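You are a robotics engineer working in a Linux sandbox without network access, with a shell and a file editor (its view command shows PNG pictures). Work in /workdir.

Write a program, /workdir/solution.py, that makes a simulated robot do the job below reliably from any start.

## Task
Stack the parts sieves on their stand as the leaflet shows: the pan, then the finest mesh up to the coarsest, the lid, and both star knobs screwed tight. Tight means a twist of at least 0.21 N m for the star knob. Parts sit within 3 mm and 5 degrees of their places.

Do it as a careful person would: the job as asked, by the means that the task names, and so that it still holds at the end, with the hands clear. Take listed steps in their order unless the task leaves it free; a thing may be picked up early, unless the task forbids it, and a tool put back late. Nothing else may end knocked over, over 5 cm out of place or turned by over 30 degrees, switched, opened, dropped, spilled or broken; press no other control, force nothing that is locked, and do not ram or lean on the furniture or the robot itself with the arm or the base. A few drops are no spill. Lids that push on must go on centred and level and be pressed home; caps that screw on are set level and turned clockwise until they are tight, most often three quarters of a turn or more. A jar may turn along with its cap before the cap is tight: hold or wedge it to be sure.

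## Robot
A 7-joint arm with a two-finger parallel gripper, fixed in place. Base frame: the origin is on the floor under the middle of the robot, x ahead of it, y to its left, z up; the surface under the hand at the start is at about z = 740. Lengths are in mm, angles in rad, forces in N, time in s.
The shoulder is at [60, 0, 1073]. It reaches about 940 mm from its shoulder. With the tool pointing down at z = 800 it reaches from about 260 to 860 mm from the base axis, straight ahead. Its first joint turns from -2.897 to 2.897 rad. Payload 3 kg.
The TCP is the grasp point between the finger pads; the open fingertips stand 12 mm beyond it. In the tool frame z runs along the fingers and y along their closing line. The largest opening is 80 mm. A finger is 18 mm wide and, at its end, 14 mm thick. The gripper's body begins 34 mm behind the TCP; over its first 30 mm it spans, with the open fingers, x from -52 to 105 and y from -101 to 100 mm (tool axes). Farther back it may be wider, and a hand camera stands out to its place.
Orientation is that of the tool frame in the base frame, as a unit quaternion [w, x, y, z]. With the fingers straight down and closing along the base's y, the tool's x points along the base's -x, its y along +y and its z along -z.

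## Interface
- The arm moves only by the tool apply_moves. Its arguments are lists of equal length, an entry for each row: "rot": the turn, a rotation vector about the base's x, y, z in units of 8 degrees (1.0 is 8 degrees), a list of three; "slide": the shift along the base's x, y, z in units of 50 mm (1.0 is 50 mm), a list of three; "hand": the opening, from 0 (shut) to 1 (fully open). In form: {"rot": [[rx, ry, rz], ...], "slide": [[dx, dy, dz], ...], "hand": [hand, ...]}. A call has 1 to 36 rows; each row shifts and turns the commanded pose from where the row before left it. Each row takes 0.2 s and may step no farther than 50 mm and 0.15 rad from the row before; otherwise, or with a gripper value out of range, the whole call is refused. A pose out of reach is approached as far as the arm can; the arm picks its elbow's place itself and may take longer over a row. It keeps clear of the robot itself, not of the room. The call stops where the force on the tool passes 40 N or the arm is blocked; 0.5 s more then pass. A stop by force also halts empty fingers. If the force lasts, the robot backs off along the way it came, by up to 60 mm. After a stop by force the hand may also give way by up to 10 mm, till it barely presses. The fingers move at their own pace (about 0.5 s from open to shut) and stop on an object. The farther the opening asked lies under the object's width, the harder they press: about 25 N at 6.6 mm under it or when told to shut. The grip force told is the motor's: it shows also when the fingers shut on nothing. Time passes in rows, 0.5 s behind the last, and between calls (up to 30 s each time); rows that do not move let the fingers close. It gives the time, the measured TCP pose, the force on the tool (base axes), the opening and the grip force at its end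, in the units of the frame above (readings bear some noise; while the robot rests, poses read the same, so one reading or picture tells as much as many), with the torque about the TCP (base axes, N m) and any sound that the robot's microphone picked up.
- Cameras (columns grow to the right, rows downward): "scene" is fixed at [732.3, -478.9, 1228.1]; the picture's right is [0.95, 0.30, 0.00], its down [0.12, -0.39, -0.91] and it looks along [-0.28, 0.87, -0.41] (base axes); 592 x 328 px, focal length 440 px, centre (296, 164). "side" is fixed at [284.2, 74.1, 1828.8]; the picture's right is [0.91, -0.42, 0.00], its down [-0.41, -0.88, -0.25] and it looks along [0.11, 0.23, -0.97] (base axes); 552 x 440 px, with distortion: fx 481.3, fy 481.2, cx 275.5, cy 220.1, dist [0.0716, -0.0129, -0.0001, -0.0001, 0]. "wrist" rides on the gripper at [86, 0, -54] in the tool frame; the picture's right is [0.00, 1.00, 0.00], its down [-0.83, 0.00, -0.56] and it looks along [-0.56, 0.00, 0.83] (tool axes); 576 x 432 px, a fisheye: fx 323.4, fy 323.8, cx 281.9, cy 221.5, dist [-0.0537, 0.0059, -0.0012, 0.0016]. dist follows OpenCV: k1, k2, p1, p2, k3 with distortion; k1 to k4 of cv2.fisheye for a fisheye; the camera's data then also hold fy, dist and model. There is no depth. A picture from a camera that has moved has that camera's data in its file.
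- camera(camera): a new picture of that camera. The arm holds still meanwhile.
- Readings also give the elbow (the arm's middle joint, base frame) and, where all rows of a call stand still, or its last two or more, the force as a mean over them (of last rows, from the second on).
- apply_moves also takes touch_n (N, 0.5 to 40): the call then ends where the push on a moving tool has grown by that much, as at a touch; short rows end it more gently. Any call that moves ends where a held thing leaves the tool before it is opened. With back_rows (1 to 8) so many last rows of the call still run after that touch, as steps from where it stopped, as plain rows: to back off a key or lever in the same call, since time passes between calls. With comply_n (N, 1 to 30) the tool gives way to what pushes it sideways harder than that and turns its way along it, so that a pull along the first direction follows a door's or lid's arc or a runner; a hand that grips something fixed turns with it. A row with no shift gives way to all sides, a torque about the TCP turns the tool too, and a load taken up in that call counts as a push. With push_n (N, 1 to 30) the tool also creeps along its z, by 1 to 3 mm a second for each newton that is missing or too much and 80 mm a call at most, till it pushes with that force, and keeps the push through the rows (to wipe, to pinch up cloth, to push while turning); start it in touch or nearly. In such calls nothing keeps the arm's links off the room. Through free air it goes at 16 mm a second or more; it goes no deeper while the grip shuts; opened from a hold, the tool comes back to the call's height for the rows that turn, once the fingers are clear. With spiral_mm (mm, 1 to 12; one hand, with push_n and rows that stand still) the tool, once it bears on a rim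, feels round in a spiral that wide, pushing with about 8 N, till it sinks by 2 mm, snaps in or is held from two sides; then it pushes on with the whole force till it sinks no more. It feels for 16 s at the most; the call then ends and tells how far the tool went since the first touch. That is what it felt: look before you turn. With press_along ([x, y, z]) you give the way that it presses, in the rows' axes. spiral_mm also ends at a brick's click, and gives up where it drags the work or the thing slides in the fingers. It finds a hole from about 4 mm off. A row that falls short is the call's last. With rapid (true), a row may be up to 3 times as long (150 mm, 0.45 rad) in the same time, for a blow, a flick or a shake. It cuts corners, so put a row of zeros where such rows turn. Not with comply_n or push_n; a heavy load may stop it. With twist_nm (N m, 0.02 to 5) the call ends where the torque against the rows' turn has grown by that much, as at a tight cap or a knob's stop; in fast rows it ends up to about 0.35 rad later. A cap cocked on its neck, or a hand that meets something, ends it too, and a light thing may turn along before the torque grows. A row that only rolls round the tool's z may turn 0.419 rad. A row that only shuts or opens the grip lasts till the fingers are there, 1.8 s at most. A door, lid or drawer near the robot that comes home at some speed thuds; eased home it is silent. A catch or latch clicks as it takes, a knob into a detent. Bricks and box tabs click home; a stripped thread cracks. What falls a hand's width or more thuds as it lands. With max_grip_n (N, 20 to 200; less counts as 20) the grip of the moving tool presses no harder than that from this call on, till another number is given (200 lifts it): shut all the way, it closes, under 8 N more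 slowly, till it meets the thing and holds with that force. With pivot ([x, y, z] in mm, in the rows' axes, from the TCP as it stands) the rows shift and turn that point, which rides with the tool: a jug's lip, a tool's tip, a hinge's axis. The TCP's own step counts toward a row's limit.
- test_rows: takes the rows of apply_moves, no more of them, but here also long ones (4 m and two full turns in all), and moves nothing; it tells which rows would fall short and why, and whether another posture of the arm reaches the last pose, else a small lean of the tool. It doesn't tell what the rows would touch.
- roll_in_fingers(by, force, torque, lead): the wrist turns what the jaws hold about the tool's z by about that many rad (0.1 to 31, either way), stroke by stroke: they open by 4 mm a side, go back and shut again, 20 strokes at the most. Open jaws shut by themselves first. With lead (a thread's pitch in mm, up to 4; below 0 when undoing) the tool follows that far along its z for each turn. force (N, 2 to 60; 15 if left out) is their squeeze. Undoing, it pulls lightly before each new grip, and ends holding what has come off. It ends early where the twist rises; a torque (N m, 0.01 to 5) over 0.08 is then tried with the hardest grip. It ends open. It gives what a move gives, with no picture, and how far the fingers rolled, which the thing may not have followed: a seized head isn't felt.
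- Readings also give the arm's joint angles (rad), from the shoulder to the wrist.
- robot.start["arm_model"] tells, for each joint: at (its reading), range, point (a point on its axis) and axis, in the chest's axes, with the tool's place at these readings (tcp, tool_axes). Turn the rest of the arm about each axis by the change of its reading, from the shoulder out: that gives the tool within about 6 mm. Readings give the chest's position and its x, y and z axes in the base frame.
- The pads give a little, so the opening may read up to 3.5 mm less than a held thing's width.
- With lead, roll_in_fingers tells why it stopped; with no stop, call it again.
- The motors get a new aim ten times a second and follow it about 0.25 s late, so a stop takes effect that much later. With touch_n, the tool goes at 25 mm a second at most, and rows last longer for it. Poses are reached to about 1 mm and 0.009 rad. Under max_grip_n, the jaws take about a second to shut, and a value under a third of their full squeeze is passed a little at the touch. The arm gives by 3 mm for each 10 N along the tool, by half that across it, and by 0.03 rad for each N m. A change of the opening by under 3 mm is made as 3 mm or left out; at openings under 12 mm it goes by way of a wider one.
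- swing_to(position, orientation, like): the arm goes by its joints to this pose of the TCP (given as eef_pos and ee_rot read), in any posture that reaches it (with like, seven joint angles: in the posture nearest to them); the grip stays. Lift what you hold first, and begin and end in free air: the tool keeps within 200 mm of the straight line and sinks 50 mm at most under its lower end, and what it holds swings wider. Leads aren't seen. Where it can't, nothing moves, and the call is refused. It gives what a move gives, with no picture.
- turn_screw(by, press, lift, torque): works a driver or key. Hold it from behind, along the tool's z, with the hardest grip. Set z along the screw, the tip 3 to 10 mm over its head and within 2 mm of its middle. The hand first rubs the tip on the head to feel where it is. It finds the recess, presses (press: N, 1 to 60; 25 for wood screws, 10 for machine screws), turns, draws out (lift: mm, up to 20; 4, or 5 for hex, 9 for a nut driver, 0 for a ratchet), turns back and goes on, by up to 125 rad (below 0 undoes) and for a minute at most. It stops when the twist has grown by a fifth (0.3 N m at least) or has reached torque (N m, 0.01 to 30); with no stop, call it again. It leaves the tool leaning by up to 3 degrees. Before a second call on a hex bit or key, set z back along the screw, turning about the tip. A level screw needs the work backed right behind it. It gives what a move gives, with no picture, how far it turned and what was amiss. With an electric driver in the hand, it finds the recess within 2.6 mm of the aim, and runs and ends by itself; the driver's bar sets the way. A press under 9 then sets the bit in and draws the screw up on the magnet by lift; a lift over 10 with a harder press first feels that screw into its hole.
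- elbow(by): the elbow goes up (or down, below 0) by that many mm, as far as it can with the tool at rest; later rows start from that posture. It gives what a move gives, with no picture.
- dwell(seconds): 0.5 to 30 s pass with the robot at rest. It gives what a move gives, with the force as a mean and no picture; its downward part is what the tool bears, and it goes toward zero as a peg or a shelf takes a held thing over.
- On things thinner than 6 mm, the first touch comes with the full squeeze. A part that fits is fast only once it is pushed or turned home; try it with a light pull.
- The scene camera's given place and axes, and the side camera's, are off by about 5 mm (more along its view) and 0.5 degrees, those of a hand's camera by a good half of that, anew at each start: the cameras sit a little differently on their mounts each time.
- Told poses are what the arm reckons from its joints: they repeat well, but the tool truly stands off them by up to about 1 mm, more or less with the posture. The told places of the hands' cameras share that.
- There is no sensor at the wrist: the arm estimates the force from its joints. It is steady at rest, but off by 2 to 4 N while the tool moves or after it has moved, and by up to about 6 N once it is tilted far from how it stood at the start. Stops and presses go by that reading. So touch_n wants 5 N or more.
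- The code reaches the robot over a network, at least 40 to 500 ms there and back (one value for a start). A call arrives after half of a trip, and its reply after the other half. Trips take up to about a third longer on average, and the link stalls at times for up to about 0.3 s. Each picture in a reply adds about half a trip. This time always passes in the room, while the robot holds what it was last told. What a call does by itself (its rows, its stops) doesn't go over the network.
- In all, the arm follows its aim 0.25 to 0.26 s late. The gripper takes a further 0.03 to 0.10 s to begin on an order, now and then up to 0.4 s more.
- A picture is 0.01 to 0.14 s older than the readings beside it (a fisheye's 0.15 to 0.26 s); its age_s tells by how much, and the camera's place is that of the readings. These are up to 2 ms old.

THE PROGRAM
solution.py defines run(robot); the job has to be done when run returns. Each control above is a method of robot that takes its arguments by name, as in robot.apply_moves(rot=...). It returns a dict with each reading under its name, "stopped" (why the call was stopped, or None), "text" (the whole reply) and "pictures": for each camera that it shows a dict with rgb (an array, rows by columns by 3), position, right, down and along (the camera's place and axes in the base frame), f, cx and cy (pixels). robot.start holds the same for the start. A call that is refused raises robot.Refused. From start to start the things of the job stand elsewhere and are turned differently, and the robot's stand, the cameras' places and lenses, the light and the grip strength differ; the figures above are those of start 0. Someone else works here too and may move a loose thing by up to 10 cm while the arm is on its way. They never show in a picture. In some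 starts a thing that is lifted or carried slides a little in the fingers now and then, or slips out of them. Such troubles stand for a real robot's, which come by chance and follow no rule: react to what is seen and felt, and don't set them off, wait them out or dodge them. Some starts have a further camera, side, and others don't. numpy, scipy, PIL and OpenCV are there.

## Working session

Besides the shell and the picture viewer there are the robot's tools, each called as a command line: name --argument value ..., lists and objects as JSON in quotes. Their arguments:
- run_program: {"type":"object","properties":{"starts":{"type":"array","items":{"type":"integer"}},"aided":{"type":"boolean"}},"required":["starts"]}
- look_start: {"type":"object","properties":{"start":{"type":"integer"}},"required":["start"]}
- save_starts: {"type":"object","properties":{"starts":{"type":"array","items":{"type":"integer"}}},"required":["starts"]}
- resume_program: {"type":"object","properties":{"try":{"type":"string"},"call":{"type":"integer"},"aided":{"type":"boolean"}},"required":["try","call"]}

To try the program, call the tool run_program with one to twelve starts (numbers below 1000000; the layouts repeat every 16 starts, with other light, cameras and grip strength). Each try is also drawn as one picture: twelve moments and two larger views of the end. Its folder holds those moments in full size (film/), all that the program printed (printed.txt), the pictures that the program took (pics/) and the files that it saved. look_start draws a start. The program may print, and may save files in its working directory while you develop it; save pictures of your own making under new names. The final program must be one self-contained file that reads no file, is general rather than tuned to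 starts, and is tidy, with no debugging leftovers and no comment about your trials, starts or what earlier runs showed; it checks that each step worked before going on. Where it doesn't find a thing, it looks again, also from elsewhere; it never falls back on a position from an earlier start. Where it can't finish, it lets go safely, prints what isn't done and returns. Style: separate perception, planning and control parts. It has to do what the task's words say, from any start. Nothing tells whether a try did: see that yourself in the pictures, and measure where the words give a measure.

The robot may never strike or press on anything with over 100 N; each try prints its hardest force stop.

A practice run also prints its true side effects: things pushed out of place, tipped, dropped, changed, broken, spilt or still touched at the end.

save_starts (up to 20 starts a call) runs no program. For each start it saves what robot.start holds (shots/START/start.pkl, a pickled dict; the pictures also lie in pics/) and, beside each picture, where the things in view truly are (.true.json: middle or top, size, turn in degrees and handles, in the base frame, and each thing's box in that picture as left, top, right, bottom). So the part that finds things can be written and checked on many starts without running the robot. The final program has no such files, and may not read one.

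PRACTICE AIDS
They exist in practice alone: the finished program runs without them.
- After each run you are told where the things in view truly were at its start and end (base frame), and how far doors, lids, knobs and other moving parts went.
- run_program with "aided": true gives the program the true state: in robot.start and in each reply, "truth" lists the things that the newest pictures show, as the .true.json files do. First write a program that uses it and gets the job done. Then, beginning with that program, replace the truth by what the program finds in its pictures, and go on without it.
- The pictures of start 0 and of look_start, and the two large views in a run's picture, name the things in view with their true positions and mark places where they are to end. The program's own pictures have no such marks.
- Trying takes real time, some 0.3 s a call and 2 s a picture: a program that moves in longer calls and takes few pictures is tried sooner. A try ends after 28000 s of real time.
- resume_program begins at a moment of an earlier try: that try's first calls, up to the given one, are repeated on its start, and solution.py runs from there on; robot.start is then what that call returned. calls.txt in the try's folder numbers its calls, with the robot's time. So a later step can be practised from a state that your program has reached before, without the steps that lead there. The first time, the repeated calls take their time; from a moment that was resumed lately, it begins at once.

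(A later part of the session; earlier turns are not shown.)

```bash
cd /workdir; ls; ls runs src dev; cat runs/021_start1/trace.txt | cut -c1-260 | head -150
```

```text
dev
pics
runs
shots
solution.py
src
start0
tmp
dev:
base.py
dims.py
ex1.py
ex10.py
ex11.py
ex12.py
ex13.py
ex14.py
ex15.py
ex2.py
ex3.py
ex4.py
ex5.py
ex6.py
ex7.py
ex8.py
ex9.py
m1.py
m2.py
mk
mos.py
tools.py
vis0.py
wrap.py

runs:
002_start0
003_start0
004_start0
005_start0
006_start0
007_start0
008_start0
009_start0
009_start1
009_start13
009_start16
009_start2
009_start5
009_start7
009_start9
010_start0
011_start0
012_start0
013_start0
014_start0
015_start0
016_start0
017_start0
017_start1
017_start2
017_start3
017_start4
017_start5
017_start6
017_start7
018_start1
018_start10
018_start11
018_start12
018_start13
018_start14
018_start15
018_start3
018_start8
018_start9
019_start1
020_start1
021_start1

src:
a_geometry.py
b_perception.py
c_planning.py
d_control.py
e_job.py
 208 #1 apply 3  -> t 309.0 [372.9, 456.5, 985.1] F [-0.5, 0.6, 1.0] M [-0.07, -0.02, -0.03] gap 44.2/0  
 208 #2 apply 3  -> t 310.2 [382.0, 460.9, 985.0] F [-0.5, 0.9, -1.0] M [-0.14, 0.08, -0.05] gap 44.2/0  
 210 #3 pic 0 ('blue siev', [436.0, 407.0], 882.0, -45.0, 0) ('star knob', [381.0, 461.0], 908.0, 151.0, 0)
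 210 [('blue siev', [436.0, 407.0, 903.0], -45.0, 0), ('star knob', [381.0, 461.0, 917.0], 151.0, 0), ('star knob', [489.0, 352.0, 913.0], -88.0, 0), ('sieve sta', [435.0, 407.0, 825.0], -45.0, 0)]
 211 #4 apply 6  -> t 312.4 [381.4, 461.6, 922.5] F [0.3, -0.9, -0.8] M [0.11, -0.02, -0.03] gap 44.2/0  
 212 #5 apply 1  -> t 314.0 [381.5, 461.7, 922.6] F [0.0, 1.9, -0.8] M [0.11, 0.07, -0.08] gap 28.3/45  
 218 #6 apply 12 {'twist_nm': 0.2} -> t 317.1 [379.9, 461.7, 921.7] F [-5.0, -2.1, -0.8] M [0.39, -0.22, 0.02] gap 28.3/45  
 218 FAST False -104.46491286378898
 218 #7 apply 1  -> t 318.2 [381.6, 461.3, 922.9] F [-1.7, -1.6, -1.1] M [0.21, -0.05, -0.17] gap 42.3/0  
 219 #8 apply 11  -> t 321.1 [382.1, 460.9, 922.8] F [-0.3, 0.7, 2.0] M [-0.04, -0.04, -0.14] gap 42.3/0  
 220 #9 apply 2  -> t 322.1 [382.2, 461.0, 921.5] F [-0.1, 0.2, 1.9] M [-0.06, 0.06, -0.05] gap 42.3/0  
 221 #10 apply 1  -> t 323.2 [382.0, 461.5, 921.6] F [-0.5, 2.6, 1.8] M [-0.09, 0.1, -0.08] gap 28.3/45  
 226 #11 apply 11 {'twist_nm': 0.2} -> t 326.6 [379.7, 462.1, 920.7] F [-4.7, 3.9, 0.6] M [-0.07, -0.19, -0.01] gap 28.3/45  
 226 FAST False -104.609093787454
 227 #12 apply 1  -> t 328.1 [379.7, 462.1, 920.7] F [-0.8, 0.2, 0.5] M [-0.07, -0.08, -0.03] gap 42.3/0  
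 229 #13 apply 13  -> t 331.3 [382.0, 460.7, 922.3] F [-2.4, -0.8, -0.5] M [0.12, -0.18, -0.08] gap 42.3/0  
 229 #14 apply 2  -> t 332.4 [382.1, 460.7, 921.3] F [-2.3, -1.0, -0.8] M [0.06, -0.21, -0.1] gap 42.3/0  
 230 #15 apply 1  -> t 333.5 [381.0, 461.3, 921.2] F [-5.5, 0.6, -1.1] M [0.04, -0.13, -0.08] gap 28.3/45  
 236 #16 apply 13 {'twist_nm': 0.2} -> t 336.7 [380.7, 461.2, 920.1] F [-5.7, 2.1, 0.1] M [0.02, -0.1, -0.05] gap 28.3/45  
 236 FAST False -105.24135371729228
 237 #17 apply 1  -> t 338.2 [380.7, 461.2, 920.1] F [-1.8, -0.1, 0.0] M [0.06, -0.18, -0.01] gap 42.3/0  
 238 #18 apply 13  -> t 341.5 [381.4, 461.0, 920.9] F [-0.4, -0.6, 0.6] M [0.08, 0.0, -0.12] gap 42.3/0  
 239 #19 apply 2  -> t 342.6 [381.6, 460.8, 920.1] F [-1.2, -1.3, 1.6] M [0.18, -0.08, -0.08] gap 42.3/0  
 240 #20 apply 1  -> t 343.7 [380.9, 461.2, 920.2] F [-3.1, -0.2, 0.6] M [0.26, -0.1, -0.04] gap 27.4/45  
 246 #21 apply 13 {'twist_nm': 0.2} -> t 346.9 [380.8, 461.4, 919.1] F [-2.0, 2.4, 0.2] M [0.01, -0.07, -0.16] gap 27.4/45  
 246 FAST False -103.99999999999997
 247 #22 apply 1  -> t 347.8 [382.1, 461.0, 920.0] F [0.2, 1.2, 0.6] M [-0.13, 0.11, -0.21] gap 42.3/0  
 248 #23 apply 11  -> t 350.7 [381.7, 461.4, 920.1] F [-2.3, -0.6, 1.7] M [-0.04, -0.14, 0.01] gap 42.3/0  
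 248 #24 apply 2  -> t 351.8 [381.8, 461.2, 918.5] F [-2.5, -0.9, 1.3] M [-0.04, -0.22, -0.04] gap 42.3/0  
 250 #25 apply 1  -> t 352.9 [381.7, 461.7, 918.6] F [-3.1, 1.4, 1.7] M [-0.09, -0.28, -0.04] gap 28.3/45  
 255 #26 apply 11 {'twist_nm': 0.2} -> t 355.7 [379.9, 462.4, 917.7] F [-4.4, 4.0, 0.3] M [0.02, -0.04, -0.05] gap 28.3/45  
 255 FAST False -104.24939003345591
 257 #27 apply 1  -> t 357.0 [380.0, 462.4, 917.8] F [-0.7, 0.7, 0.4] M [0.03, -0.02, -0.06] gap 42.3/0  
 258 #28 apply 13  -> t 360.3 [381.9, 461.9, 919.3] F [-1.5, 0.4, -0.2] M [0.04, -0.16, 0.0] gap 42.3/0  
 259 #29 apply 2  -> t 361.4 [381.7, 461.5, 917.8] F [-1.7, 0.6, 0.3] M [-0.09, -0.12, -0.05] gap 42.3/0  
 260 #30 apply 1  -> t 362.4 [380.6, 461.9, 918.2] F [-3.5, 1.8, 0.5] M [-0.11, 0.07, 0.05] gap 27.4/45  
 261 #31 apply 1  -> t 363.3 [382.0, 461.5, 918.0] F [-0.6, 2.0, -0.1] M [-0.22, 0.02, -0.06] gap 44.5/0  
 261 #32 apply 3  -> t 364.6 [381.7, 461.1, 984.4] F [-1.9, -1.0, -0.9] M [0.02, -0.15, -0.16] gap 44.5/0  
 262 #33 apply 7  -> t 366.6 [489.1, 350.7, 984.5] F [-2.7, -0.3, 0.1] M [-0.03, -0.25, -0.01] gap 44.5/0  
 263 #34 pic 1 ('blue siev', [435.0, 407.0], 882.0, -45.0, 0) ('star knob', [489.0, 353.0], 904.0, -88.0, 0)
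 263 [('blue siev', [435.0, 407.0, 903.0], -45.0, 0), ('star knob', [380.0, 462.0, 913.0], -109.0, 0), ('star knob', [489.0, 353.0, 913.0], -88.0, 0), ('sieve sta', [435.0, 407.0, 825.0], -45.0, 0)]
 263 #35 apply 6  -> t 368.8 [489.1, 351.3, 918.6] F [-0.4, 0.1, 0.1] M [0.0, 0.01, -0.03] gap 44.5/0  
 265 #36 apply 1  -> t 370.3 [488.3, 352.1, 918.9] F [-2.2, 1.9, -0.1] M [-0.1, 0.06, -0.04] gap 28.3/45  
 272 #37 apply 12 {'twist_nm': 0.2} -> t 373.4 [489.5, 351.9, 918.0] F [0.9, 3.6, 1.0] M [0.04, 0.03, -0.05] gap 28.3/45  
 272 FAST False
 274 #38 apply 1  -> t 374.9 [489.5, 351.9, 918.1] F [-0.9, -0.9, 0.9] M [0.04, 0.0, -0.02] gap 44.2/0  
 275 #39 apply 3  -> t 376.2 [489.0, 350.8, 984.7] F [-1.0, -1.4, 0.3] M [0.16, -0.02, -0.12] gap 44.2/0  
 278 #40 apply 36  -> t 384.0 [390.7, 452.9, 984.6] F [0.1, -1.0, 0.3] M [0.05, 0.12, -0.08] gap 44.2/0  
 278 #41 apply 4  -> t 385.5 [381.3, 460.1, 984.8] F [-1.7, -1.1, 0.1] M [0.17, -0.13, -0.01] gap 44.2/0  
 279 #42 pic 2 ('blue siev', [436.0, 407.0], 882.0, -45.0, 0) ('star knob', [381.0, 462.0], 904.0, -109.0, 0)
 279 [('blue siev', [436.0, 407.0, 903.0], -45.0, 0), ('star knob', [381.0, 462.0, 913.0], -109.0, 0), ('star knob', [489.0, 353.0, 912.0], -4.0, 0), ('sieve sta', [435.0, 407.0, 825.0], -45.0, 0)]
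 280 #43 apply 8  -> t 388.0 [380.4, 459.9, 918.6] F [1.0, -1.1, 0.5] M [0.05, 0.08, -0.05] gap 44.2/0  
 281 #44 apply 1  -> t 389.1 [379.2, 461.5, 919.0] F [-2.7, 2.7, 0.7] M [-0.05, 0.1, -0.13] gap 28.3/44  
 281 KNOB (381.0, 461.0) -0.13
 283 #45 apply 2  -> t 390.2 [379.2, 461.7, 918.9] F [-5.6, 0.9, 2.1] M [0.14, -0.11, 0.02] gap 28.3/45  
 283 STEP 0.30 0.02
 285 #46 apply 2  -> t 391.2 [379.2, 461.9, 918.9] F [-4.5, 4.7, 0.9] M [-0.17, -0.16, -0.02] gap 28.3/46  
 285 STEP 0.60 -0.02
 288 #47 apply 2  -> t 392.3 [379.3, 462.2, 918.6] F [-2.9, 2.0, -0.2] M [0.16, 0.04, -0.09] gap 28.3/45  
 288 STEP 0.90 -0.09
 290 #48 apply 2  -> t 393.4 [379.5, 462.3, 918.5] F [-1.7, 5.4, 0.9] M [0.14, 0.04, -0.04] gap 28.3/45  
 290 STEP 1.20 -0.04
 293 #49 apply 2  -> t 394.4 [379.7, 462.4, 918.5] F [-2.6, 7.4, 0.4] M [-0.01, -0.16, -0.06] gap 28.3/45  
 293 STEP 1.50 -0.06
 295 #50 apply 2  -> t 395.5 [380.0, 462.4, 918.6] F [-3.5, 2.5, 1.7] M [0.25, -0.18, 0.0] gap 28.3/44  
 295 STEP 1.80 0.00
 298 #51 apply 2  -> t 396.6 [380.2, 462.3, 918.5] F [-1.6, 4.5, 0.8] M [0.02, -0.05, -0.17] gap 28.3/45  
 298 STEP 2.10 -0.17
 301 #52 apply 2  -> t 397.6 [380.4, 462.2, 918.4] F [-2.7, 4.2, 0.8] M [-0.01, -0.03, -0.07] gap 28.3/45  
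 301 STEP 2.40 -0.07
 304 #53 apply 2  -> t 398.7 [380.5, 462.0, 918.3] F [-2.2, 4.1, 0.6] M [-0.04, -0.19, -0.2] gap 28.3/45  
 304 STEP 2.70 -0.20
 307 #54 apply 2  -> t 399.8 [380.6, 461.8, 918.2] F [0.5, 4.4, -0.2] M [-0.12, 0.08, -0.02] gap 28.3/45  
 307 STEP 3.00 -0.02
 309 #55 apply 2  -> t 400.9 [380.7, 461.6, 918.1] F [-0.5, 4.0, 1.1] M [-0.09, 0.0, 0.07] gap 28.3/45  
 309 STEP 3.30 0.07
 312 #56 apply 2  -> t 401.9 [380.6, 461.4, 918.1] F [0.2, 2.0, 1.0] M [0.01, 0.04, -0.23] gap 28.3/45  
 312 STEP 3.60 -0.23
 314 #57 apply 2  -> t 403.0 [380.5, 461.2, 918.1] F [-1.6, 2.3, 0.3] M [0.08, -0.1, -0.09] gap 28.3/45  
 314 STEP 3.90 -0.09
 317 #58 apply 2  -> t 404.1 [380.3, 461.1, 918.1] F [-1.5, 2.2, 1.1] M [0.13, -0.08, 0.04] gap 28.3/45  
 317 STEP 4.20 0.04
 318 #59 apply 1  -> t 405.1 [380.9, 460.2, 919.0] F [-1.6, -1.5, 1.0] M [0.13, -0.1, -0.05] gap 42.3/0  
 319 #60 apply 13  -> t 408.4 [380.6, 460.0, 919.1] F [-1.2, -1.1, 0.9] M [0.15, -0.08, -0.09] gap 42.3/0  
 319 #61 apply 2  -> t 409.5 [380.4, 459.6, 917.8] F [-1.0, -0.8, 0.9] M [0.01, -0.19, 0.0] gap 42.3/0  
 321 #62 apply 1  -> t 410.5 [379.6, 460.6, 917.8] F [-4.6, -0.2, 0.4] M [0.05, -0.08, -0.04] gap 28.3/45  
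 323 #63 apply 2  -> t 411.6 [379.2, 460.8, 917.7] F [-5.2, 0.6, -0.7] M [-0.05, -0.18, -0.03] gap 28.3/45  
 323 STEP 4.50 -0.03
 326 #64 apply 2  -> t 412.7 [378.9, 461.1, 917.8] F [-5.4, 4.0, -0.2] M [-0.12, -0.15, -0.02] gap 28.3/45  
 326 STEP 4.80 -0.02
 328 #65 apply 2  -> t 413.7 [378.7, 461.5, 917.8] F [-4.6, 3.5, 0.9] M [-0.05, 0.11, 0.1] gap 28.3/45  
 328 STEP 5.10 0.10
 331 #66 apply 2  -> t 414.8 [378.5, 461.7, 917.6] F [-5.0, 3.1, -1.2] M [0.08, -0.02, -0.16] gap 28.3/45  
 331 STEP 5.40 -0.16
 333 #67 apply 2  -> t 415.9 [378.6, 462.1, 917.6] F [-7.8, 5.6, 0.9] M [0.12, -0.16, -0.22] gap 28.3/45  
 333 STEP 5.70 -0.22
 336 #68 apply 2  -> t 417.0 [378.7, 462.7, 917.5] F [-5.4, 4.7, 1.5] M [-0.17, -0.03, -0.04] gap 28.3/45  
 336 STEP 6.00 -0.04
 339 #69 apply 2  -> t 418.0 [379.0, 463.0, 917.5] F [-1.4, 7.8, 1.2] M [-0.07, 0.08, 0.06] gap 28.3/45  
 339 STEP 6.30 0.06
 342 #70 apply 2  -> t 419.1 [379.6, 463.2, 917.5] F [-3.7, 5.1, 0.6] M [0.11, -0.31, -0.05] gap 28.3/45  
 342 STEP 6.60 -0.05
 344 #71 apply 2  -> t 420.2 [379.9, 463.2, 917.5] F [-4.2, 5.9, -1.7] M [0.24, -0.52, -0.04] gap 28.3/45  
 344 STEP 6.90 -0.04
 347 #72 apply 2  -> t 421.2 [380.1, 463.0, 917.4] F [-2.3, 9.4, -0.5] M [0.01, -0.18, -0.07] gap 28.3/45  
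 347 STEP 7.20 -0.07
 350 #73 apply 2  -> t 422.4 [380.4, 463.0, 917.4] F [-1.6, 9.4, 0.6] M [-0.02, -0.2, -0.07] gap 28.3/45  
 350 STEP 7.50 -0.07
 353 #74 apply 2  -> t 423.5 [380.5, 462.6, 917.4] F [-3.0, 5.7, 1.5] M [-0.01, -0.31, -0.23] gap 28.3/46  
 353 STEP 7.80 -0.23
 355 #75 apply 2  -> t 424.5 [380.7, 462.2, 917.1] F [-2.4, 4.5, 0.9] M [0.19, -0.33, 0.02] gap 28.3/45  
 355 STEP 8.10 0.02
 358 #76 apply 2  -> t 425.6 [380.9, 461.8, 917.1] F [0.7, 6.7, -1.1] M [-0.2, 0.06, 0.07] gap 28.3/44  
 358 STEP 8.40 0.07
 360 #77 apply 2  -> t 426.7 [380.9, 461.3, 917.0] F [-2.1, 3.4, 1.5] M [-0.12, -0.05, -0.24] gap 28.3/45  
 360 STEP 8.70 -0.24
 363 #78 apply 2  -> t 427.7 [380.8, 460.9, 916.9] F [-0.5, 3.0, 0.2] M [0.03, -0.04, -0.1] gap 28.3/46  
 363 STEP 9.00 -0.10
 367 #79 apply 2  -> t 428.8 [380.3, 460.7, 917.0] F [-2.0, 2.4, 0.4] M [0.03, -0.06, -0.06] gap 28.3/45  
 367 STEP 9.30 -0.06
 369 #80 apply 1  -> t 430.1 [380.7, 459.7, 918.0] F [-1.0, 0.2, 1.0] M [0.04, -0.08, -0.09] gap 42.3/0  
 371 #81 apply 11  -> t 432.9 [380.3, 460.2, 917.8] F [-1.3, 0.1, 2.3] M [-0.01, 0.01, -0.1] gap 42.3/0  
 372 #82 apply 2  -> t 434.0 [381.2, 459.6, 916.4] F [0.0, 0.2, 2.1] M [0.08, 0.05, -0.01] gap 42.3/0  
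 374 #83 apply 1  -> t 435.1 [379.8, 461.2, 916.5] F [-1.7, 2.5, 1.7] M [-0.03, 0.06, -0.03] gap 28.3/45  
 378 #84 apply 2  -> t 436.1 [379.9, 460.9, 916.4] F [-4.5, -0.1, 0.7] M [0.19, -0.12, -0.06] gap 28.3/46  
 378 STEP 9.60 -0.06
 382 #85 apply 2  -> t 437.2 [379.7, 460.9, 916.4] F [-4.4, -0.3, 1.4] M [0.07, -0.16, -0.09] gap 28.3/45  
 382 STEP 9.90 -0.09
 387 #86 apply 2  -> t 438.3 [379.6, 460.6, 916.3] F [-4.1, -0.3, 0.5] M [0.13, -0.01, -0.13] gap 28.3/45  
 387 STEP 10.20 -0.13
 390 #87 apply 1  -> t 439.8 [379.5, 460.6, 916.3] F [-0.2, -0.5, -0.1] M [0.11, -0.01, -0.1] gap 44.2/0  
 391 #88 apply 3  -> t 441.1 [380.8, 460.0, 985.0] F [-0.5, -0.9, 1.0] M [0.12, -0.04, 0.05] gap 44.2/0  
 393 #89 apply 10  -> t 443.7 [489.1, 351.4, 985.1] F [-1.5, 0.0, 3.3] M [-0.1, -0.14, -0.2] gap 44.2/0  
 395 #90 pic 3 ('blue siev', [434.0, 406.0], 882.0, -45.0, 0) ('star knob', [488.0, 353.0], 903.0, -3.0, 0)
 395 [('blue siev', [434.0, 406.0, 903.0], -45.0, 0), ('star knob', [378.0, 461.0, 911.0], 26.0, 0), ('star knob', [488.0, 353.0, 912.0], -3.0, 0), ('sieve sta', [433.0, 407.0, 825.0], -45.0, 0)]
 396 #91 apply 8  -> t 446.3 [489.2, 352.0, 918.3] F [0.1, -0.4, 0.5] M [0.01, 0.05, -0.03] gap 44.2/0  
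 402 #92 apply 1  -> t 447.9 [489.3, 352.5, 918.5] F [0.1, 1.5, 0.2] M [0.06, -0.03, 0.01] gap 27.4/45  
 402 KNOB (489.3, 351.7) 0.01
 408 #93 apply 2  -> t 448.9 [489.3, 352.2, 918.4] F [-2.1, -0.2, 0.6] M [0.0, -0.09, 0.0] gap 27.4/45  
 408 STEP 0.30 0.00
 416 #94 apply 2  -> t 450.1 [489.1, 351.9, 918.4] F [-1.5, -0.2, 1.8] M [0.12, -0.04, -0.07] gap 27.4/45  
 416 STEP 0.60 -0.07
 422 #95 apply 2  -> t 451.2 [488.9, 351.6, 918.3] F [-3.0, 1.1, 0.8] M [-0.16, -0.15, 0.02] gap 27.4/44  
 422 STEP 0.90 0.02
 429 #96 apply 2  -> t 452.3 [488.7, 351.6, 918.3] F [-5.2, -3.2, 1.0] M [0.24, -0.11, -0.01] gap 27.4/45  
 429 STEP 1.20 -0.01
 436 #97 apply 2  -> t 453.4 [488.3, 351.5, 918.3] F [-5.5, -4.0, 0.8] M [0.27, -0.2, -0.15] gap 27.4/44  
 436 STEP 1.50 -0.15
 443 #98 apply 2  -> t 454.5 [488.2, 351.5, 918.1] F [-5.1, -2.0, 0.0] M [0.06, -0.12, -0.1] gap 27.4/45  
 443 STEP 1.80 -0.10
```

```bash
cd /workdir; cat src/a_geometry.py src/b_perception.py
```

```text
"""Stack the pan and the sieves on their stand, put the lid on and screw both star knobs tight.

Perception fits models of the parts to the wrist camera's pictures, planning chooses grasps and routes
that keep the hand clear, and control moves the arm. The job at the end checks every step before the next.
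Lengths are in mm and angles in rad; poses are 4 x 4 matrices in the base frame.
"""
import itertools
from collections import namedtuple

import cv2
import numpy as np
from numpy import radians
from numpy.linalg import inv, norm
from scipy import ndimage
from scipy.spatial.transform import Rotation

# ======================================================================================================
# Geometry: poses, and the shapes of the parts and the hand
# ======================================================================================================

TABLE = 740.0
SHOULDER = np.array([60.0, 0.0, 1073.0])
UP = np.array([0.0, 0.0, 1.0])


def frame(position=(0, 0, 0), rotvec=(0, 0, 0)):
    pose = np.eye(4)
    pose[:3, :3] = Rotation.from_rotvec(rotvec).as_matrix()
    pose[:3, 3] = position
    return pose


def upright(position, yaw=0.0):
    return frame(position, yaw * UP)


def place(pose, points):
    return np.asarray(points, float) @ pose[:3, :3].T + pose[:3, 3]


def nudged(pose, shift=(0, 0, 0), rotvec=(0, 0, 0), about=None):
    """The pose turned about a point (its own origin by default) and shifted, both in base axes."""
    about = pose[:3, 3] if about is None else np.asarray(about, float)
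    return frame(about + shift, rotvec) @ frame(-about) @ pose


def turn_between(first, second):
    """The rotation vector, in base axes, that takes one pose's axes to the other's."""
    return Rotation.from_matrix(second[:3, :3] @ first[:3, :3].T).as_rotvec()


def swing(start, end):
    """The smallest rotation vector that takes one direction to another."""
    axis = np.cross(start, end)
    return axis / (norm(axis) + 1e-12) * np.arctan2(norm(axis), np.dot(start, end))


def tilt(pose):
    return np.arccos(np.clip(pose[2, 2], -1, 1))


def heading(vector):
    return np.arctan2(vector[1], vector[0])


def level(angle):
    return np.array([np.cos(angle), np.sin(angle), 0.0])


def wrap(angle, period=2 * np.pi):
    return (angle + period / 2) % period - period / 2


def steps(low, high, spacing, least=2):
    return np.linspace(low, high, max(least, int(np.ceil((high - low) / spacing)) + 1))


class Solid:
    """A cylinder (size: its radius) or a box (size: two half sides) along z, with bores given as (x, radius)."""

    def __init__(self, colour, size, low, high, at=(0, 0), bores=()):
        self.colour, self.low, self.high = colour, low, high
        self.round = np.isscalar(size)
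        self.half = np.ones(2) * size
        self.at = np.array(at, float)
        self.bores = [(self.at + (x, 0), radius) for x, radius in bores]

    def hit(self, origin, rays):
        """How far each unit ray runs before it meets the solid; infinite where it misses."""
        def slab(axis, low, high):
            ends = (np.array([[low], [high]]) - origin[axis]) / (rays[:, axis] + 1e-12)
            return ends.min(0), ends.max(0)

        def tube(centre, radius):
            start, flat = origin[:2] - centre, (rays[:, :2] ** 2).sum(1) + 1e-12
            middle = -rays[:, :2] @ start / flat
            square = middle ** 2 - (start @ start - radius ** 2) / flat
            half = np.where(square > 0, np.sqrt(np.abs(square)), -np.inf)
            return middle - half, middle + half

        spans = [slab(2, self.low, self.high)]
        if self.round:
            spans.append(tube(self.at, self.half[0]))
        else:
            spans += [slab(i, self.at[i] - self.half[i], self.at[i] + self.half[i]) for i in (0, 1)]
        enter, leave = np.max([s[0] for s in spans], 0), np.min([s[1] for s in spans], 0)
        for bore in self.bores:
            first, last = tube(*bore)
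            enter = np.where((first < enter) & (enter < last), last, enter)
        return np.where((enter > 0) & (enter < leave), enter, np.inf)

    def distance(self, points):
        """How far the points are from the solid; below zero inside it."""
        x, y, z = np.moveaxis(points - (*self.at, 0), -1, 0)
        if self.round:
            across = np.hypot(x, y) - self.half[0]
        else:
            across = np.maximum(np.abs(x) - self.half[0], np.abs(y) - self.half[1])
        for centre, radius in self.bores:
            across = np.maximum(across, radius - norm(points[..., :2] - centre, axis=-1))
        return np.maximum(across, np.maximum(self.low - z, z - self.high))

    def corners(self):
        return self.at + self.half * np.array([(1, 1), (-1, 1), (-1, -1), (1, -1)])

    def section(self, spacing):
        """Points round the cross-section, with their tangents, as rows of x, y, dx, dy."""
        rows = []
        for centre, radius in self.bores + [(self.at, self.half[0])] * self.round:
            angle = steps(0, 2 * np.pi, spacing / radius, least=9)[1:]
            cos, sin = np.cos(angle), np.sin(angle)
            rows.append(np.c_[centre + radius * np.c_[cos, sin], -sin, cos])
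        if not self.round:
            for start, end in zip(self.corners(), np.roll(self.corners(), 1, 0)):
                along = (end - start) / norm(end - start)
                marks = steps(0, norm(end - start), spacing, least=3)[1:-1, None]
                rows.append(np.c_[start + marks * along, np.ones_like(marks) * along])
        return np.vstack(rows)

    def edges(self, eye, spacing):
        """Points on the edges that the solid may show to an eye, and the edges' directions there."""
        ring = self.section(spacing)
        if self.round:
            to_eye = eye[:2] - self.at
            graze = np.arccos(self.half[0] / max(norm(to_eye), self.half[0]))
            posts = [self.at + self.half[0] * level(heading(to_eye) + side)[:2] for side in (graze, -graze)]
        else:
            posts = self.corners()
        rows = [np.c_[ring[:, :2], np.full(len(ring), z), ring[:, 2:], np.zeros(len(ring))]
                for z in (self.low, self.high)]
        rows += [(*post, z, *UP) for post in posts for z in steps(self.low, self.high, spacing, least=3)[1:-1]]
        return np.hsplit(np.vstack(rows), 2)

    def surface(self, spacing):
        """Points spread over the solid's surface."""
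        ring = self.section(spacing)[:, :2]
        ring = ring if self.round else np.vstack([ring, self.corners()])
        points = [np.c_[ring, np.full(len(ring), z)] for z in steps(self.low, self.high, spacing)]
        marks = [steps(middle - half, middle + half, spacing)[1:-1] for middle, half in zip(self.at, self.half)]
        faces = np.array(list(itertools.product(*marks, (self.low, self.high)))).reshape(-1, 3)
        return np.vstack(points + [faces[self.distance(faces) <= 1e-6]])


Body = namedtuple('Body', 'shape pose')


def is_round(shape):
    return all(solid.round and not solid.at.any() for solid in shape)


def extent(shape):
    """The radius of a ball round the origin that holds the shape."""
    return max((np.hypot(norm(s.at) + norm(s.half), max(s.high, -s.low)) for s in shape), default=0)


# Each part's origin is the middle of its foot, and z is up when it sits as it should.
RING_RADIUS, RING_HEIGHT, SPIGOT = 56.0, 39.0, 7.0
ROD_OFFSET, ROD_HEIGHT = 77.0, 169.5
PAN_SEAT = 13.7
BAR_TOP = 20.0
KNOB_HEIGHT = 18.3


def ring_shape(colour):
    return (Solid(colour, RING_RADIUS, 7.5, 38.2, bores=[(0, 51.8)]),
            Solid(colour, 51.0, 0, SPIGOT),
            Solid('mesh', 52.0, SPIGOT, SPIGOT + 4))


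LID = (Solid('blue', 51.0, 0, SPIGOT),
       Solid('blue', RING_RADIUS, 7.5, 10.0),
       Solid('blue', (92.0, 11.8), 10.0, 18.3, bores=[(ROD_OFFSET, 4.5), (-ROD_OFFSET, 4.5)]),
       Solid('blue', 10.8, 18.3, 39.0),
       Solid('blue', 12.3, 39.0, 42.0))
KNOB = (Solid('yellow', 8.0, 0, 17.7, bores=[(0, 4.0)]),
        Solid('dark', 13.4, 6.2, 17.6, bores=[(0, 8.0)]),
        *(Solid('dark', 3.5, 6.2, 17.6, at=11.4 * level(lobe)[:2]) for lobe in np.arange(6) * np.pi / 3))
STAND = (Solid('dark', (99.1, 69.2), 0, 11.5),
         Solid('dark', 57.6, 11.5, 20.0, bores=[(0, 52.9)]),
         *(Solid('mirror', 3.7, 11.5, ROD_HEIGHT - 13, at=(x, 0)) for x in (ROD_OFFSET, -ROD_OFFSET)),
         *(Solid('pale', 3.7, ROD_HEIGHT - 13, ROD_HEIGHT - 1, at=(x, 0)) for x in (ROD_OFFSET, -ROD_OFFSET)))
LEAFLET = (Solid('pale', (210.0, 1.5), 0, 298.0),)
LEAFLET_LEAN = frame(rotvec=(radians(-28), 0, 0))

# A thing's shape; the colour, radius and height of the patch that gives it away; the turns to try on it;
# and its width where the fingers take it.
Kind = namedtuple('Kind', 'shape colour radius height yaws width')
HALF_TURN = radians([0, 30, 60, 90, 120, 150])
RINGS = {'pan': 'pale', 'fine sieve': 'yellow', 'medium sieve': 'green', 'coarse sieve': 'red'}
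KNOBS = ('first knob', 'second knob')
PARTS = (*RINGS, 'lid', *KNOBS)
KINDS = {'stand': Kind(STAND, 'dark', 90, 12, HALF_TURN, None),
         'lid': Kind(LID, 'blue', 60, 15, HALF_TURN, 22.0),
         **{name: Kind(ring_shape(colour), colour, RING_RADIUS, 28, [0], 4.0) for name, colour in RINGS.items()},
         **{name: Kind(KNOB, 'yellow', 8, 17, radians([0, 20, 40]), 28.0) for name in KNOBS}}


def hand_shape(gap):
    """The hand in the tool frame, with its fingers that far apart."""
    fingers = [solid for side in (1, -1) for solid in (
        Solid(None, (9.5, 7.0), -12, 12, at=(0, side * (gap / 2 + 7))),
        Solid(None, (11.0, 9.0), -22, -8, at=(0, side * (gap / 2 + 14))),
        Solid(None, (12.0, 11.0), -34, -18, at=(0, side * (gap / 2 + 19))))]
    return (*fingers,
            Solid(None, (33.0, 101.0), -100, -34),
            Solid(None, (78.5, 22.0), -100, -34, at=(26.5, 0)),
            Solid(None, 58.0, -290, -100))


# ======================================================================================================
# Perception: colours, edges, model fits and the search for parts
# ======================================================================================================

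TABLE_RGB = np.array([1.42, 1.0, 0.73])
SHADES = {'red': [(0.69, 0.14), (0.58, 0.20)],  # shares of red and blue, in white light
          'green': [(0.25, 0.26)],
          'yellow': [(0.54, 0.07), (0.49, 0.13)],
          'blue': [(0.19, 0.51), (0.25, 0.43)],
          'orange': [(0.63, 0.10)],
          'table': [(0.45, 0.23)],
          'pale': [(0.345, 0.325)]}
LAYER = {name: 3 + index for index, name in enumerate([*SHADES, 'dark', 'mesh', 'mirror', 'background'])}
HIDDEN = -1

# How far a fit may move a thing: along the base's x, y, z, then about its own x, y, z.
RESTING = np.array([50, 50, 0, 0, 0, 0.5])
FREE = np.array([30, 30, 30, 0.4, 0.4, 0.4])
IN_HAND = np.array([8, 8, 8, 0.15, 0.15, 0.15])
MOUNT = np.array([4, 4, 4, 0.008, 0.008, 0.008])

# How far from the model each round of a fit looks for edges.
WIDE, NEAR, FINE = (24, 12, 6, 3, 1), (8, 4, 2, 1), (2, 1, 1)

# The support that a fit needs to be worth a closer look, and to be acted on.
LIKELY, SURE = 0.4, 0.55

Edges = namedtuple('Edges', 'view points normals targets found coloured')
Fit = namedtuple('Fit', 'pose support count')


def colour_layers(rgb):
    """The picture balanced on the table's colour, followed by how much each pixel belongs to each colour."""
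    rgb = rgb.astype(np.float32) + 3
    red, blue = np.log(rgb[..., 0] / rgb[..., 1]), np.log(rgb[..., 2] / rgb[..., 1])
    brown = (np.abs(red - 0.35) < 0.2) & (np.abs(blue + 0.32) < 0.22)
    rgb *= TABLE_RGB / np.median(rgb[brown], 0) if brown.mean() > 0.02 else 1 / np.median(rgb)
    smooth = cv2.GaussianBlur(rgb, (0, 0), 0.8)
    shares = smooth / smooth.sum(2, keepdims=True)
    likeness = np.dstack([sum(np.exp(-((shares - (r, 1 - r - b, b)) ** 2).sum(2) / 0.005) for r, b in shades)
                          for shades in SHADES.values()])
    members = likeness / (likeness.sum(2, keepdims=True) + 1e-3)
    grey, paleness = members[..., -1], np.clip(0.4 + np.log(smooth[..., 1]), 0, 1)
    greys = grey * paleness, grey * (1 - paleness)
    return np.dstack([rgb, members[..., :-1], *greys, np.zeros_like(rgb)]).astype(np.float32)


class View:
    """A picture of the wrist camera, with the camera's pose and the hand that hides part of it."""

    def __init__(self, picture, hand, mount):
        self.layers = colour_layers(picture['rgb'])
        self.size = np.array(picture['rgb'].shape[1::-1])
        self.focal = np.array([picture['f'], picture['fy']])
        self.centre = np.array([picture['cx'], picture['cy']])
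        self.bend = np.array([*picture['dist'][::-1], 1.0])
        self.pose = hand.pose @ mount
        self.hand = hand
        self.image_circle = cv2.erode(np.uint8(picture['rgb'].max(2) > 0) | self.middle(), np.ones((9, 9)))

    def middle(self):
        return cv2.circle(np.zeros(self.size[::-1], np.uint8), np.int32(self.centre), int(self.size[0] / 2), 1, -1)

    @property
    def eye(self):
        return self.pose[:3, 3]

    def project(self, points):
        local = (points - self.eye) @ self.pose[:3, :3]
        across = np.hypot(local[..., 0], local[..., 1]) + 1e-9
        angle = np.minimum(np.arctan2(across, local[..., 2]), 1.5)
        scale = angle * np.polyval(self.bend, angle ** 2) / across
        return self.centre + self.focal * local[..., :2] * scale[..., None]

    def rays(self, pixels):
        flat = (pixels - self.centre) / self.focal
        bent = angle = norm(flat, axis=-1, keepdims=True) + 1e-9
        for _ in range(6):
            angle = bent / np.polyval(self.bend, angle ** 2)
        return np.concatenate([flat / bent * np.sin(angle), np.cos(angle)], -1) @ self.pose[:3, :3].T

    def shows(self, pixels):
        column, row = np.moveaxis(np.clip(pixels, 0, self.size - 1).astype(int), -1, 0)
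        return ((pixels > 4) & (pixels < self.size - 5)).all(-1) & (self.image_circle[row, column] > 0)

    def sample(self, pixels):
        pixels = np.clip(pixels, 0, self.size - 1.001)
        column, row = np.moveaxis(pixels.astype(int), -1, 0)
        right, down = np.moveaxis(np.float32(pixels % 1), -1, 0)[..., None]
        upper = self.layers[row, column] * (1 - right) + self.layers[row, column + 1] * right
        lower = self.layers[row + 1, column] * (1 - right) + self.layers[row + 1, column + 1] * right
        return upper * (1 - down) + lower * down

    def colour_at(self, points, colour, known):
        """How much of a colour shows at each point, and whether neither the hand nor a known thing accounts for it."""
        stride = 4
        grid = np.stack(np.meshgrid(*(np.arange(stride / 2, size, stride) for size in self.size)), -1)
        depth, layer = cast([self.hand, *known], self.eye, self.rays(grid.reshape(-1, 2)))
        depth = ndimage.minimum_filter(np.where(layer == LAYER[colour], 0, depth).reshape(grid.shape[:2]), 3)
        pixels = self.project(points)
        column, row = np.clip(pixels.round(), 0, self.size - 1).astype(int).T
        clear = self.shows(pixels) & (depth[row // stride, column // stride] > norm(points - self.eye, axis=1))
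        return self.layers[row, column, LAYER[colour]], clear


def cast(bodies, eye, rays):
    """The distance and the colour layer of what each ray meets first."""
    depth, layer = np.full(len(rays), np.inf), np.full(len(rays), LAYER['background'])
    for shape, pose in bodies:
        origin, local = place(inv(pose), eye), rays @ pose[:3, :3]
        if not (norm(np.cross(local, origin), axis=1) < extent(shape)).any():
            continue
        for solid in shape:
            length = solid.hit(origin, local)
            nearer = length < depth
            depth[nearer], layer[nearer] = length[nearer], LAYER.get(solid.colour, HIDDEN)
    return depth, layer


def visible_edges(view, group, others):
    """Points on the edges that a group of bodies shows: with their directions and the colours on either side."""
    points, tangents = [], []
    for shape, pose in group:
        eye = place(inv(pose), view.eye)
        for solid in (solid for solid in shape if solid.colour != 'mesh'):
            spacing = 6 * norm(eye - (*solid.at, solid.high)) / view.focal[0]
            local, directions = solid.edges(eye, spacing)
            points.append(place(pose, local))
            tangents.append(directions @ pose[:3, :3].T)
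    points, tangents = np.vstack(points), np.vstack(tangents)
    distance = norm(points - view.eye, axis=1)
    rays = (points - view.eye) / distance[:, None]
    sideways = np.cross(tangents, rays)
    keep = view.shows(view.project(points)) & (norm(sideways, axis=1) > 0.25)
    points, tangents, distance, rays, sideways = (a[keep] for a in (points, tangents, distance, rays, sideways))
    offset = 1.2 / view.focal[0]
    sideways *= offset / norm(sideways, axis=1, keepdims=True)
    depth, layer = cast([*group, *others, view.hand], view.eye, np.vstack([rays - sideways, rays, rays + sideways]))
    depth, (before, _, after) = np.minimum(depth, 1e4).reshape(3, -1), layer.reshape(3, -1)
    creased = np.abs(depth[0] + depth[2] - 2 * distance) > offset * distance
    keep = (depth[1] > distance - 1) & (before != HIDDEN) & (after != HIDDEN) & (creased | (before != after))
    return points[keep], tangents[keep], sideways[keep], before[keep], after[keep]


def match_edges(view, group, others, reach):
    """Looks across each edge of the model, at most `reach` mm to either side, for that edge in the picture."""
    points, tangents, sideways, before, after = visible_edges(view, group, others)
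    pixels = view.project(points)
    normals = (view.project(points + 0.1 * tangents) - pixels)[:, ::-1] * (1, -1)
    normals *= (np.sign(((view.project(points + sideways) - pixels) * normals).sum(1)) / norm(normals, axis=1))[:, None]
    limit = np.clip(reach * view.focal[0] / norm(points - view.eye, axis=1), 2, 60)[:, None]
    offsets = np.arange(-limit.max(initial=0) - 4, limit.max(initial=0) + 4, 0.5)
    profile = view.sample(pixels[:, None] + normals[:, None] * offsets[:, None])
    row = np.arange(len(points))

    rgb = profile[..., :3]
    contrast = norm(ndimage.gaussian_filter1d(rgb ** 2, 1.6, axis=1, order=1), axis=2) / rgb.mean((1, 2))[:, None]
    change = 7.5 * ndimage.gaussian_filter1d(profile[row, :, after] - profile[row, :, before], 3.0, axis=1, order=1)
    coloured = (before != after) & (before != LAYER['mirror']) & (after != LAYER['mirror'])
    gate = np.where(coloured[:, None], np.clip(change, 0, 0.6) / 0.6, float(reach <= 3))
    score = gate * np.sqrt(contrast) * (np.abs(offsets) <= limit) * (1 - 0.3 * (offsets / limit) ** 2)
    best = np.clip(score.argmax(1), 3, len(offsets) - 4)
    found = (gate[row, best] > 0.3) & (contrast[row, best] > 0.03)

    best += contrast[row[:, None], best[:, None] + np.arange(-2, 3)].argmax(1) - 2
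    left, peak, right = (contrast[row, best + shift] for shift in (-1, 0, 1))
    found &= coloured | (peak >= np.maximum(left, right))
    shift = offsets[best] + 0.25 * np.clip((right - left) / np.maximum(2 * peak - left - right, 1e-6), -1, 1)
    return Edges(view, points, normals, pixels + normals * shift[:, None], found, coloured)


def misfit(edges, points):
    """By how many pixels these points miss the edges found for them."""
    return ((edges.view.project(points) - edges.targets) * edges.normals).sum(1)


def agreement(edges, points):
    """For each colour edge, whether it was found where these points put it."""
    allowed = np.maximum(1.5, edges.view.focal[0] / norm(points - edges.view.eye, axis=1))
    return (edges.found & (np.abs(misfit(edges, points)) < allowed))[edges.coloured]


def fit(group, views, freedom, others=(), reaches=NEAR, mount_freedom=np.zeros(6)):
    """Moves a group of bodies as one until its edges lie on those in the views; may adjust the cameras too.

    Gives the first body's pose, the share of the colour edges that are where they should be, and their number.
    """
    freedom = np.r_[freedom, mount_freedom]
    freedom[5] *= not all(is_round(body.shape) for body in group)
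    pose, moved = group[0].pose, np.zeros(12)
    relative = [Body(shape, inv(pose) @ own) for shape, own in group]
    for reach in reaches:
        placed, start = [Body(shape, pose @ own) for shape, own in relative], pose
        matches = [match_edges(view, placed, others, reach) for view in views]
        total = sum(edges.found.sum() for edges in matches)
        for softness in (0.5, 0.3, 0.2):
            stiffness, pull = np.eye(12), -moved
            for edges in matches:
                view, points = edges.view, place(pose @ inv(start), edges.points)
                errors = misfit(edges, points)
                slope = np.stack([misfit(edges, points + 0.01 * axis) - errors for axis in np.eye(3)], 1) / 0.01
                camera = [-part @ view.pose[:3, :3] for part in (slope, np.cross(points - view.eye, slope))]
                rows = np.hstack([slope, np.cross(points - pose[:3, 3], slope) @ pose[:3, :3], *camera]) * freedom
                scale = np.maximum(softness * reach * norm(slope, axis=1), 0.6)
                weights = edges.found / (1 + (errors / scale) ** 2) * 4 / np.sqrt(1 + total / 10)
                stiffness, pull = stiffness + (rows.T * weights) @ rows, pull - (rows.T * weights) @ errors
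            step = np.linalg.solve(stiffness, pull)
            moved = moved + step
            shift, turn, camera_shift, camera_turn = np.split(step * freedom, 4)
            pose = frame(shift) @ pose @ frame(rotvec=turn)
            for view in views:
                view.pose = view.pose @ frame(camera_shift, camera_turn)
    agreed = np.concatenate([agreement(edges, place(pose @ inv(start), edges.points)) for edges in matches])
    return Fit(pose, agreed.sum() / (len(agreed) + 15), len(agreed))


def colour_spots(views, colour, radius, centre, span, known):
    """The places at the height of `centre` where the views show a patch of this colour and size, with scores."""
    cell = radius / 4
    marks = np.arange(-span, span, cell)
    grid = np.stack(np.meshgrid(centre[0] + marks, centre[1] + marks, centre[2:]), -1)[:, :, 0]
    within = norm(grid[..., :2] - SHOULDER[:2], axis=-1) < 1000
    amount, weight = np.zeros((2, *within.shape))
    for view in views:
        share, clear = view.colour_at(grid[within], colour, known)
        amount[within] += clear * share
        weight[within] += clear
    off_centre = norm(np.mgrid[-7:8, -7:8], axis=0) * cell / radius
    inside, around = off_centre < 1.1, np.abs(off_centre - 1.5) < 0.25
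    kernel = inside / inside.sum() - around / around.sum()
    score = ndimage.gaussian_filter(cv2.filter2D(amount / (weight + 0.2), -1, kernel), 0.8)
    peaks = (score == ndimage.maximum_filter(score, 7)) & (score > 0.04)
    return list(zip(score[peaks], grid[peaks]))


def best_fit(groups, views, freedom, others, reaches=WIDE):
    fits = [fit(group, views, freedom, others, reaches) for group in groups]
    return max(fits, key=lambda found: found.support, default=Fit(None, 0, 0))


def track(group, views, freedom, others):
    """Fits a group that should be about where it was."""
    return max((fit(group, views, freedom, others, reaches) for reaches in (NEAR, WIDE)), key=lambda found: found.support)


def search_table(kind, views, known):
    """Looks for a thing that stands upright on the table."""
    spots = colour_spots(views, kind.colour, kind.radius, SHOULDER * (1, 1, 0) + (TABLE + kind.height) * UP, 1000, known)
    guesses = [[Body(kind.shape, upright(spot - kind.height * UP, yaw))]
               for _, spot in sorted(spots, key=lambda spot: -spot[0])[:4] for yaw in kind.yaws]
    return best_fit(guesses, views, RESTING, known, [reach for reach in WIDE if reach < kind.radius])


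def search_leaflet(stand, views, known):
    """Looks for the leaflet, which leans away from the robot somewhere behind the stand."""
    feet = [stand @ frame((aside, behind, 0)) for aside in (-120, -40, 40, 120) for behind in (150, 230)]
    found = best_fit([[Body((), foot), Body(LEAFLET, foot @ LEAFLET_LEAN)] for foot in feet],
                     views, RESTING * 2, known, (60, 40, *WIDE))
    return found._replace(pose=found.pose @ LEAFLET_LEAN)


class World:
    """What is known of the things on the table. The stand's y axis points away from the robot."""

    def __init__(self):
        self.poses = {}
        self.stacked = []
        self.free_spots = []

    def body(self, name):
        return Body(LEAFLET if name == 'leaflet' else KINDS[name].shape, self.poses[name])

    def bodies(self, *without):
        return [self.body(name) for name in self.poses if name not in without]

    def stack(self):
        return [self.body(name) for name in ('stand', *self.stacked)]

    def move_stand(self, pose):
        """Notes the stand's pose. What is stacked on it goes along."""
        if pose[:3, 1] @ (pose[:3, 3] - SHOULDER) < 0:
            pose = pose @ frame(rotvec=np.pi * UP)
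        for name in self.stacked:
            self.poses[name] = pose @ inv(self.poses['stand']) @ self.poses[name]
        self.poses['stand'] = pose

    def see_stand(self, views):
        """Updates the stand from views that show it, and tells whether they do."""
        found = track(self.stack(), views, RESTING, self.bodies('stand', *self.stacked))
        if found.support > SURE:
            self.move_stand(found.pose)
        return found.support > SURE

    def see_part(self, name, views):
        """Updates a loose part from views that show it near its last place, and tells whether they do."""
        kind, known = KINDS[name], self.bodies(name)
        found = track([self.body(name)], views, FREE, known)
        if found.support < SURE:
            found = search_table(kind, views, known)
        elif tilt(found.pose) < 0.2 and abs(found.pose[2, 3] - TABLE) < 10:
            lying = upright((*found.pose[:2, 3], TABLE), heading(found.pose[:3, 0]))
            lying = fit([Body(kind.shape, lying)], views, RESTING, known)
            found = lying if lying.support > found.support - 0.1 else found
        note('see', name, found)
        if found.support > SURE:
            self.poses[name] = found.pose
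        return found.support > SURE
```

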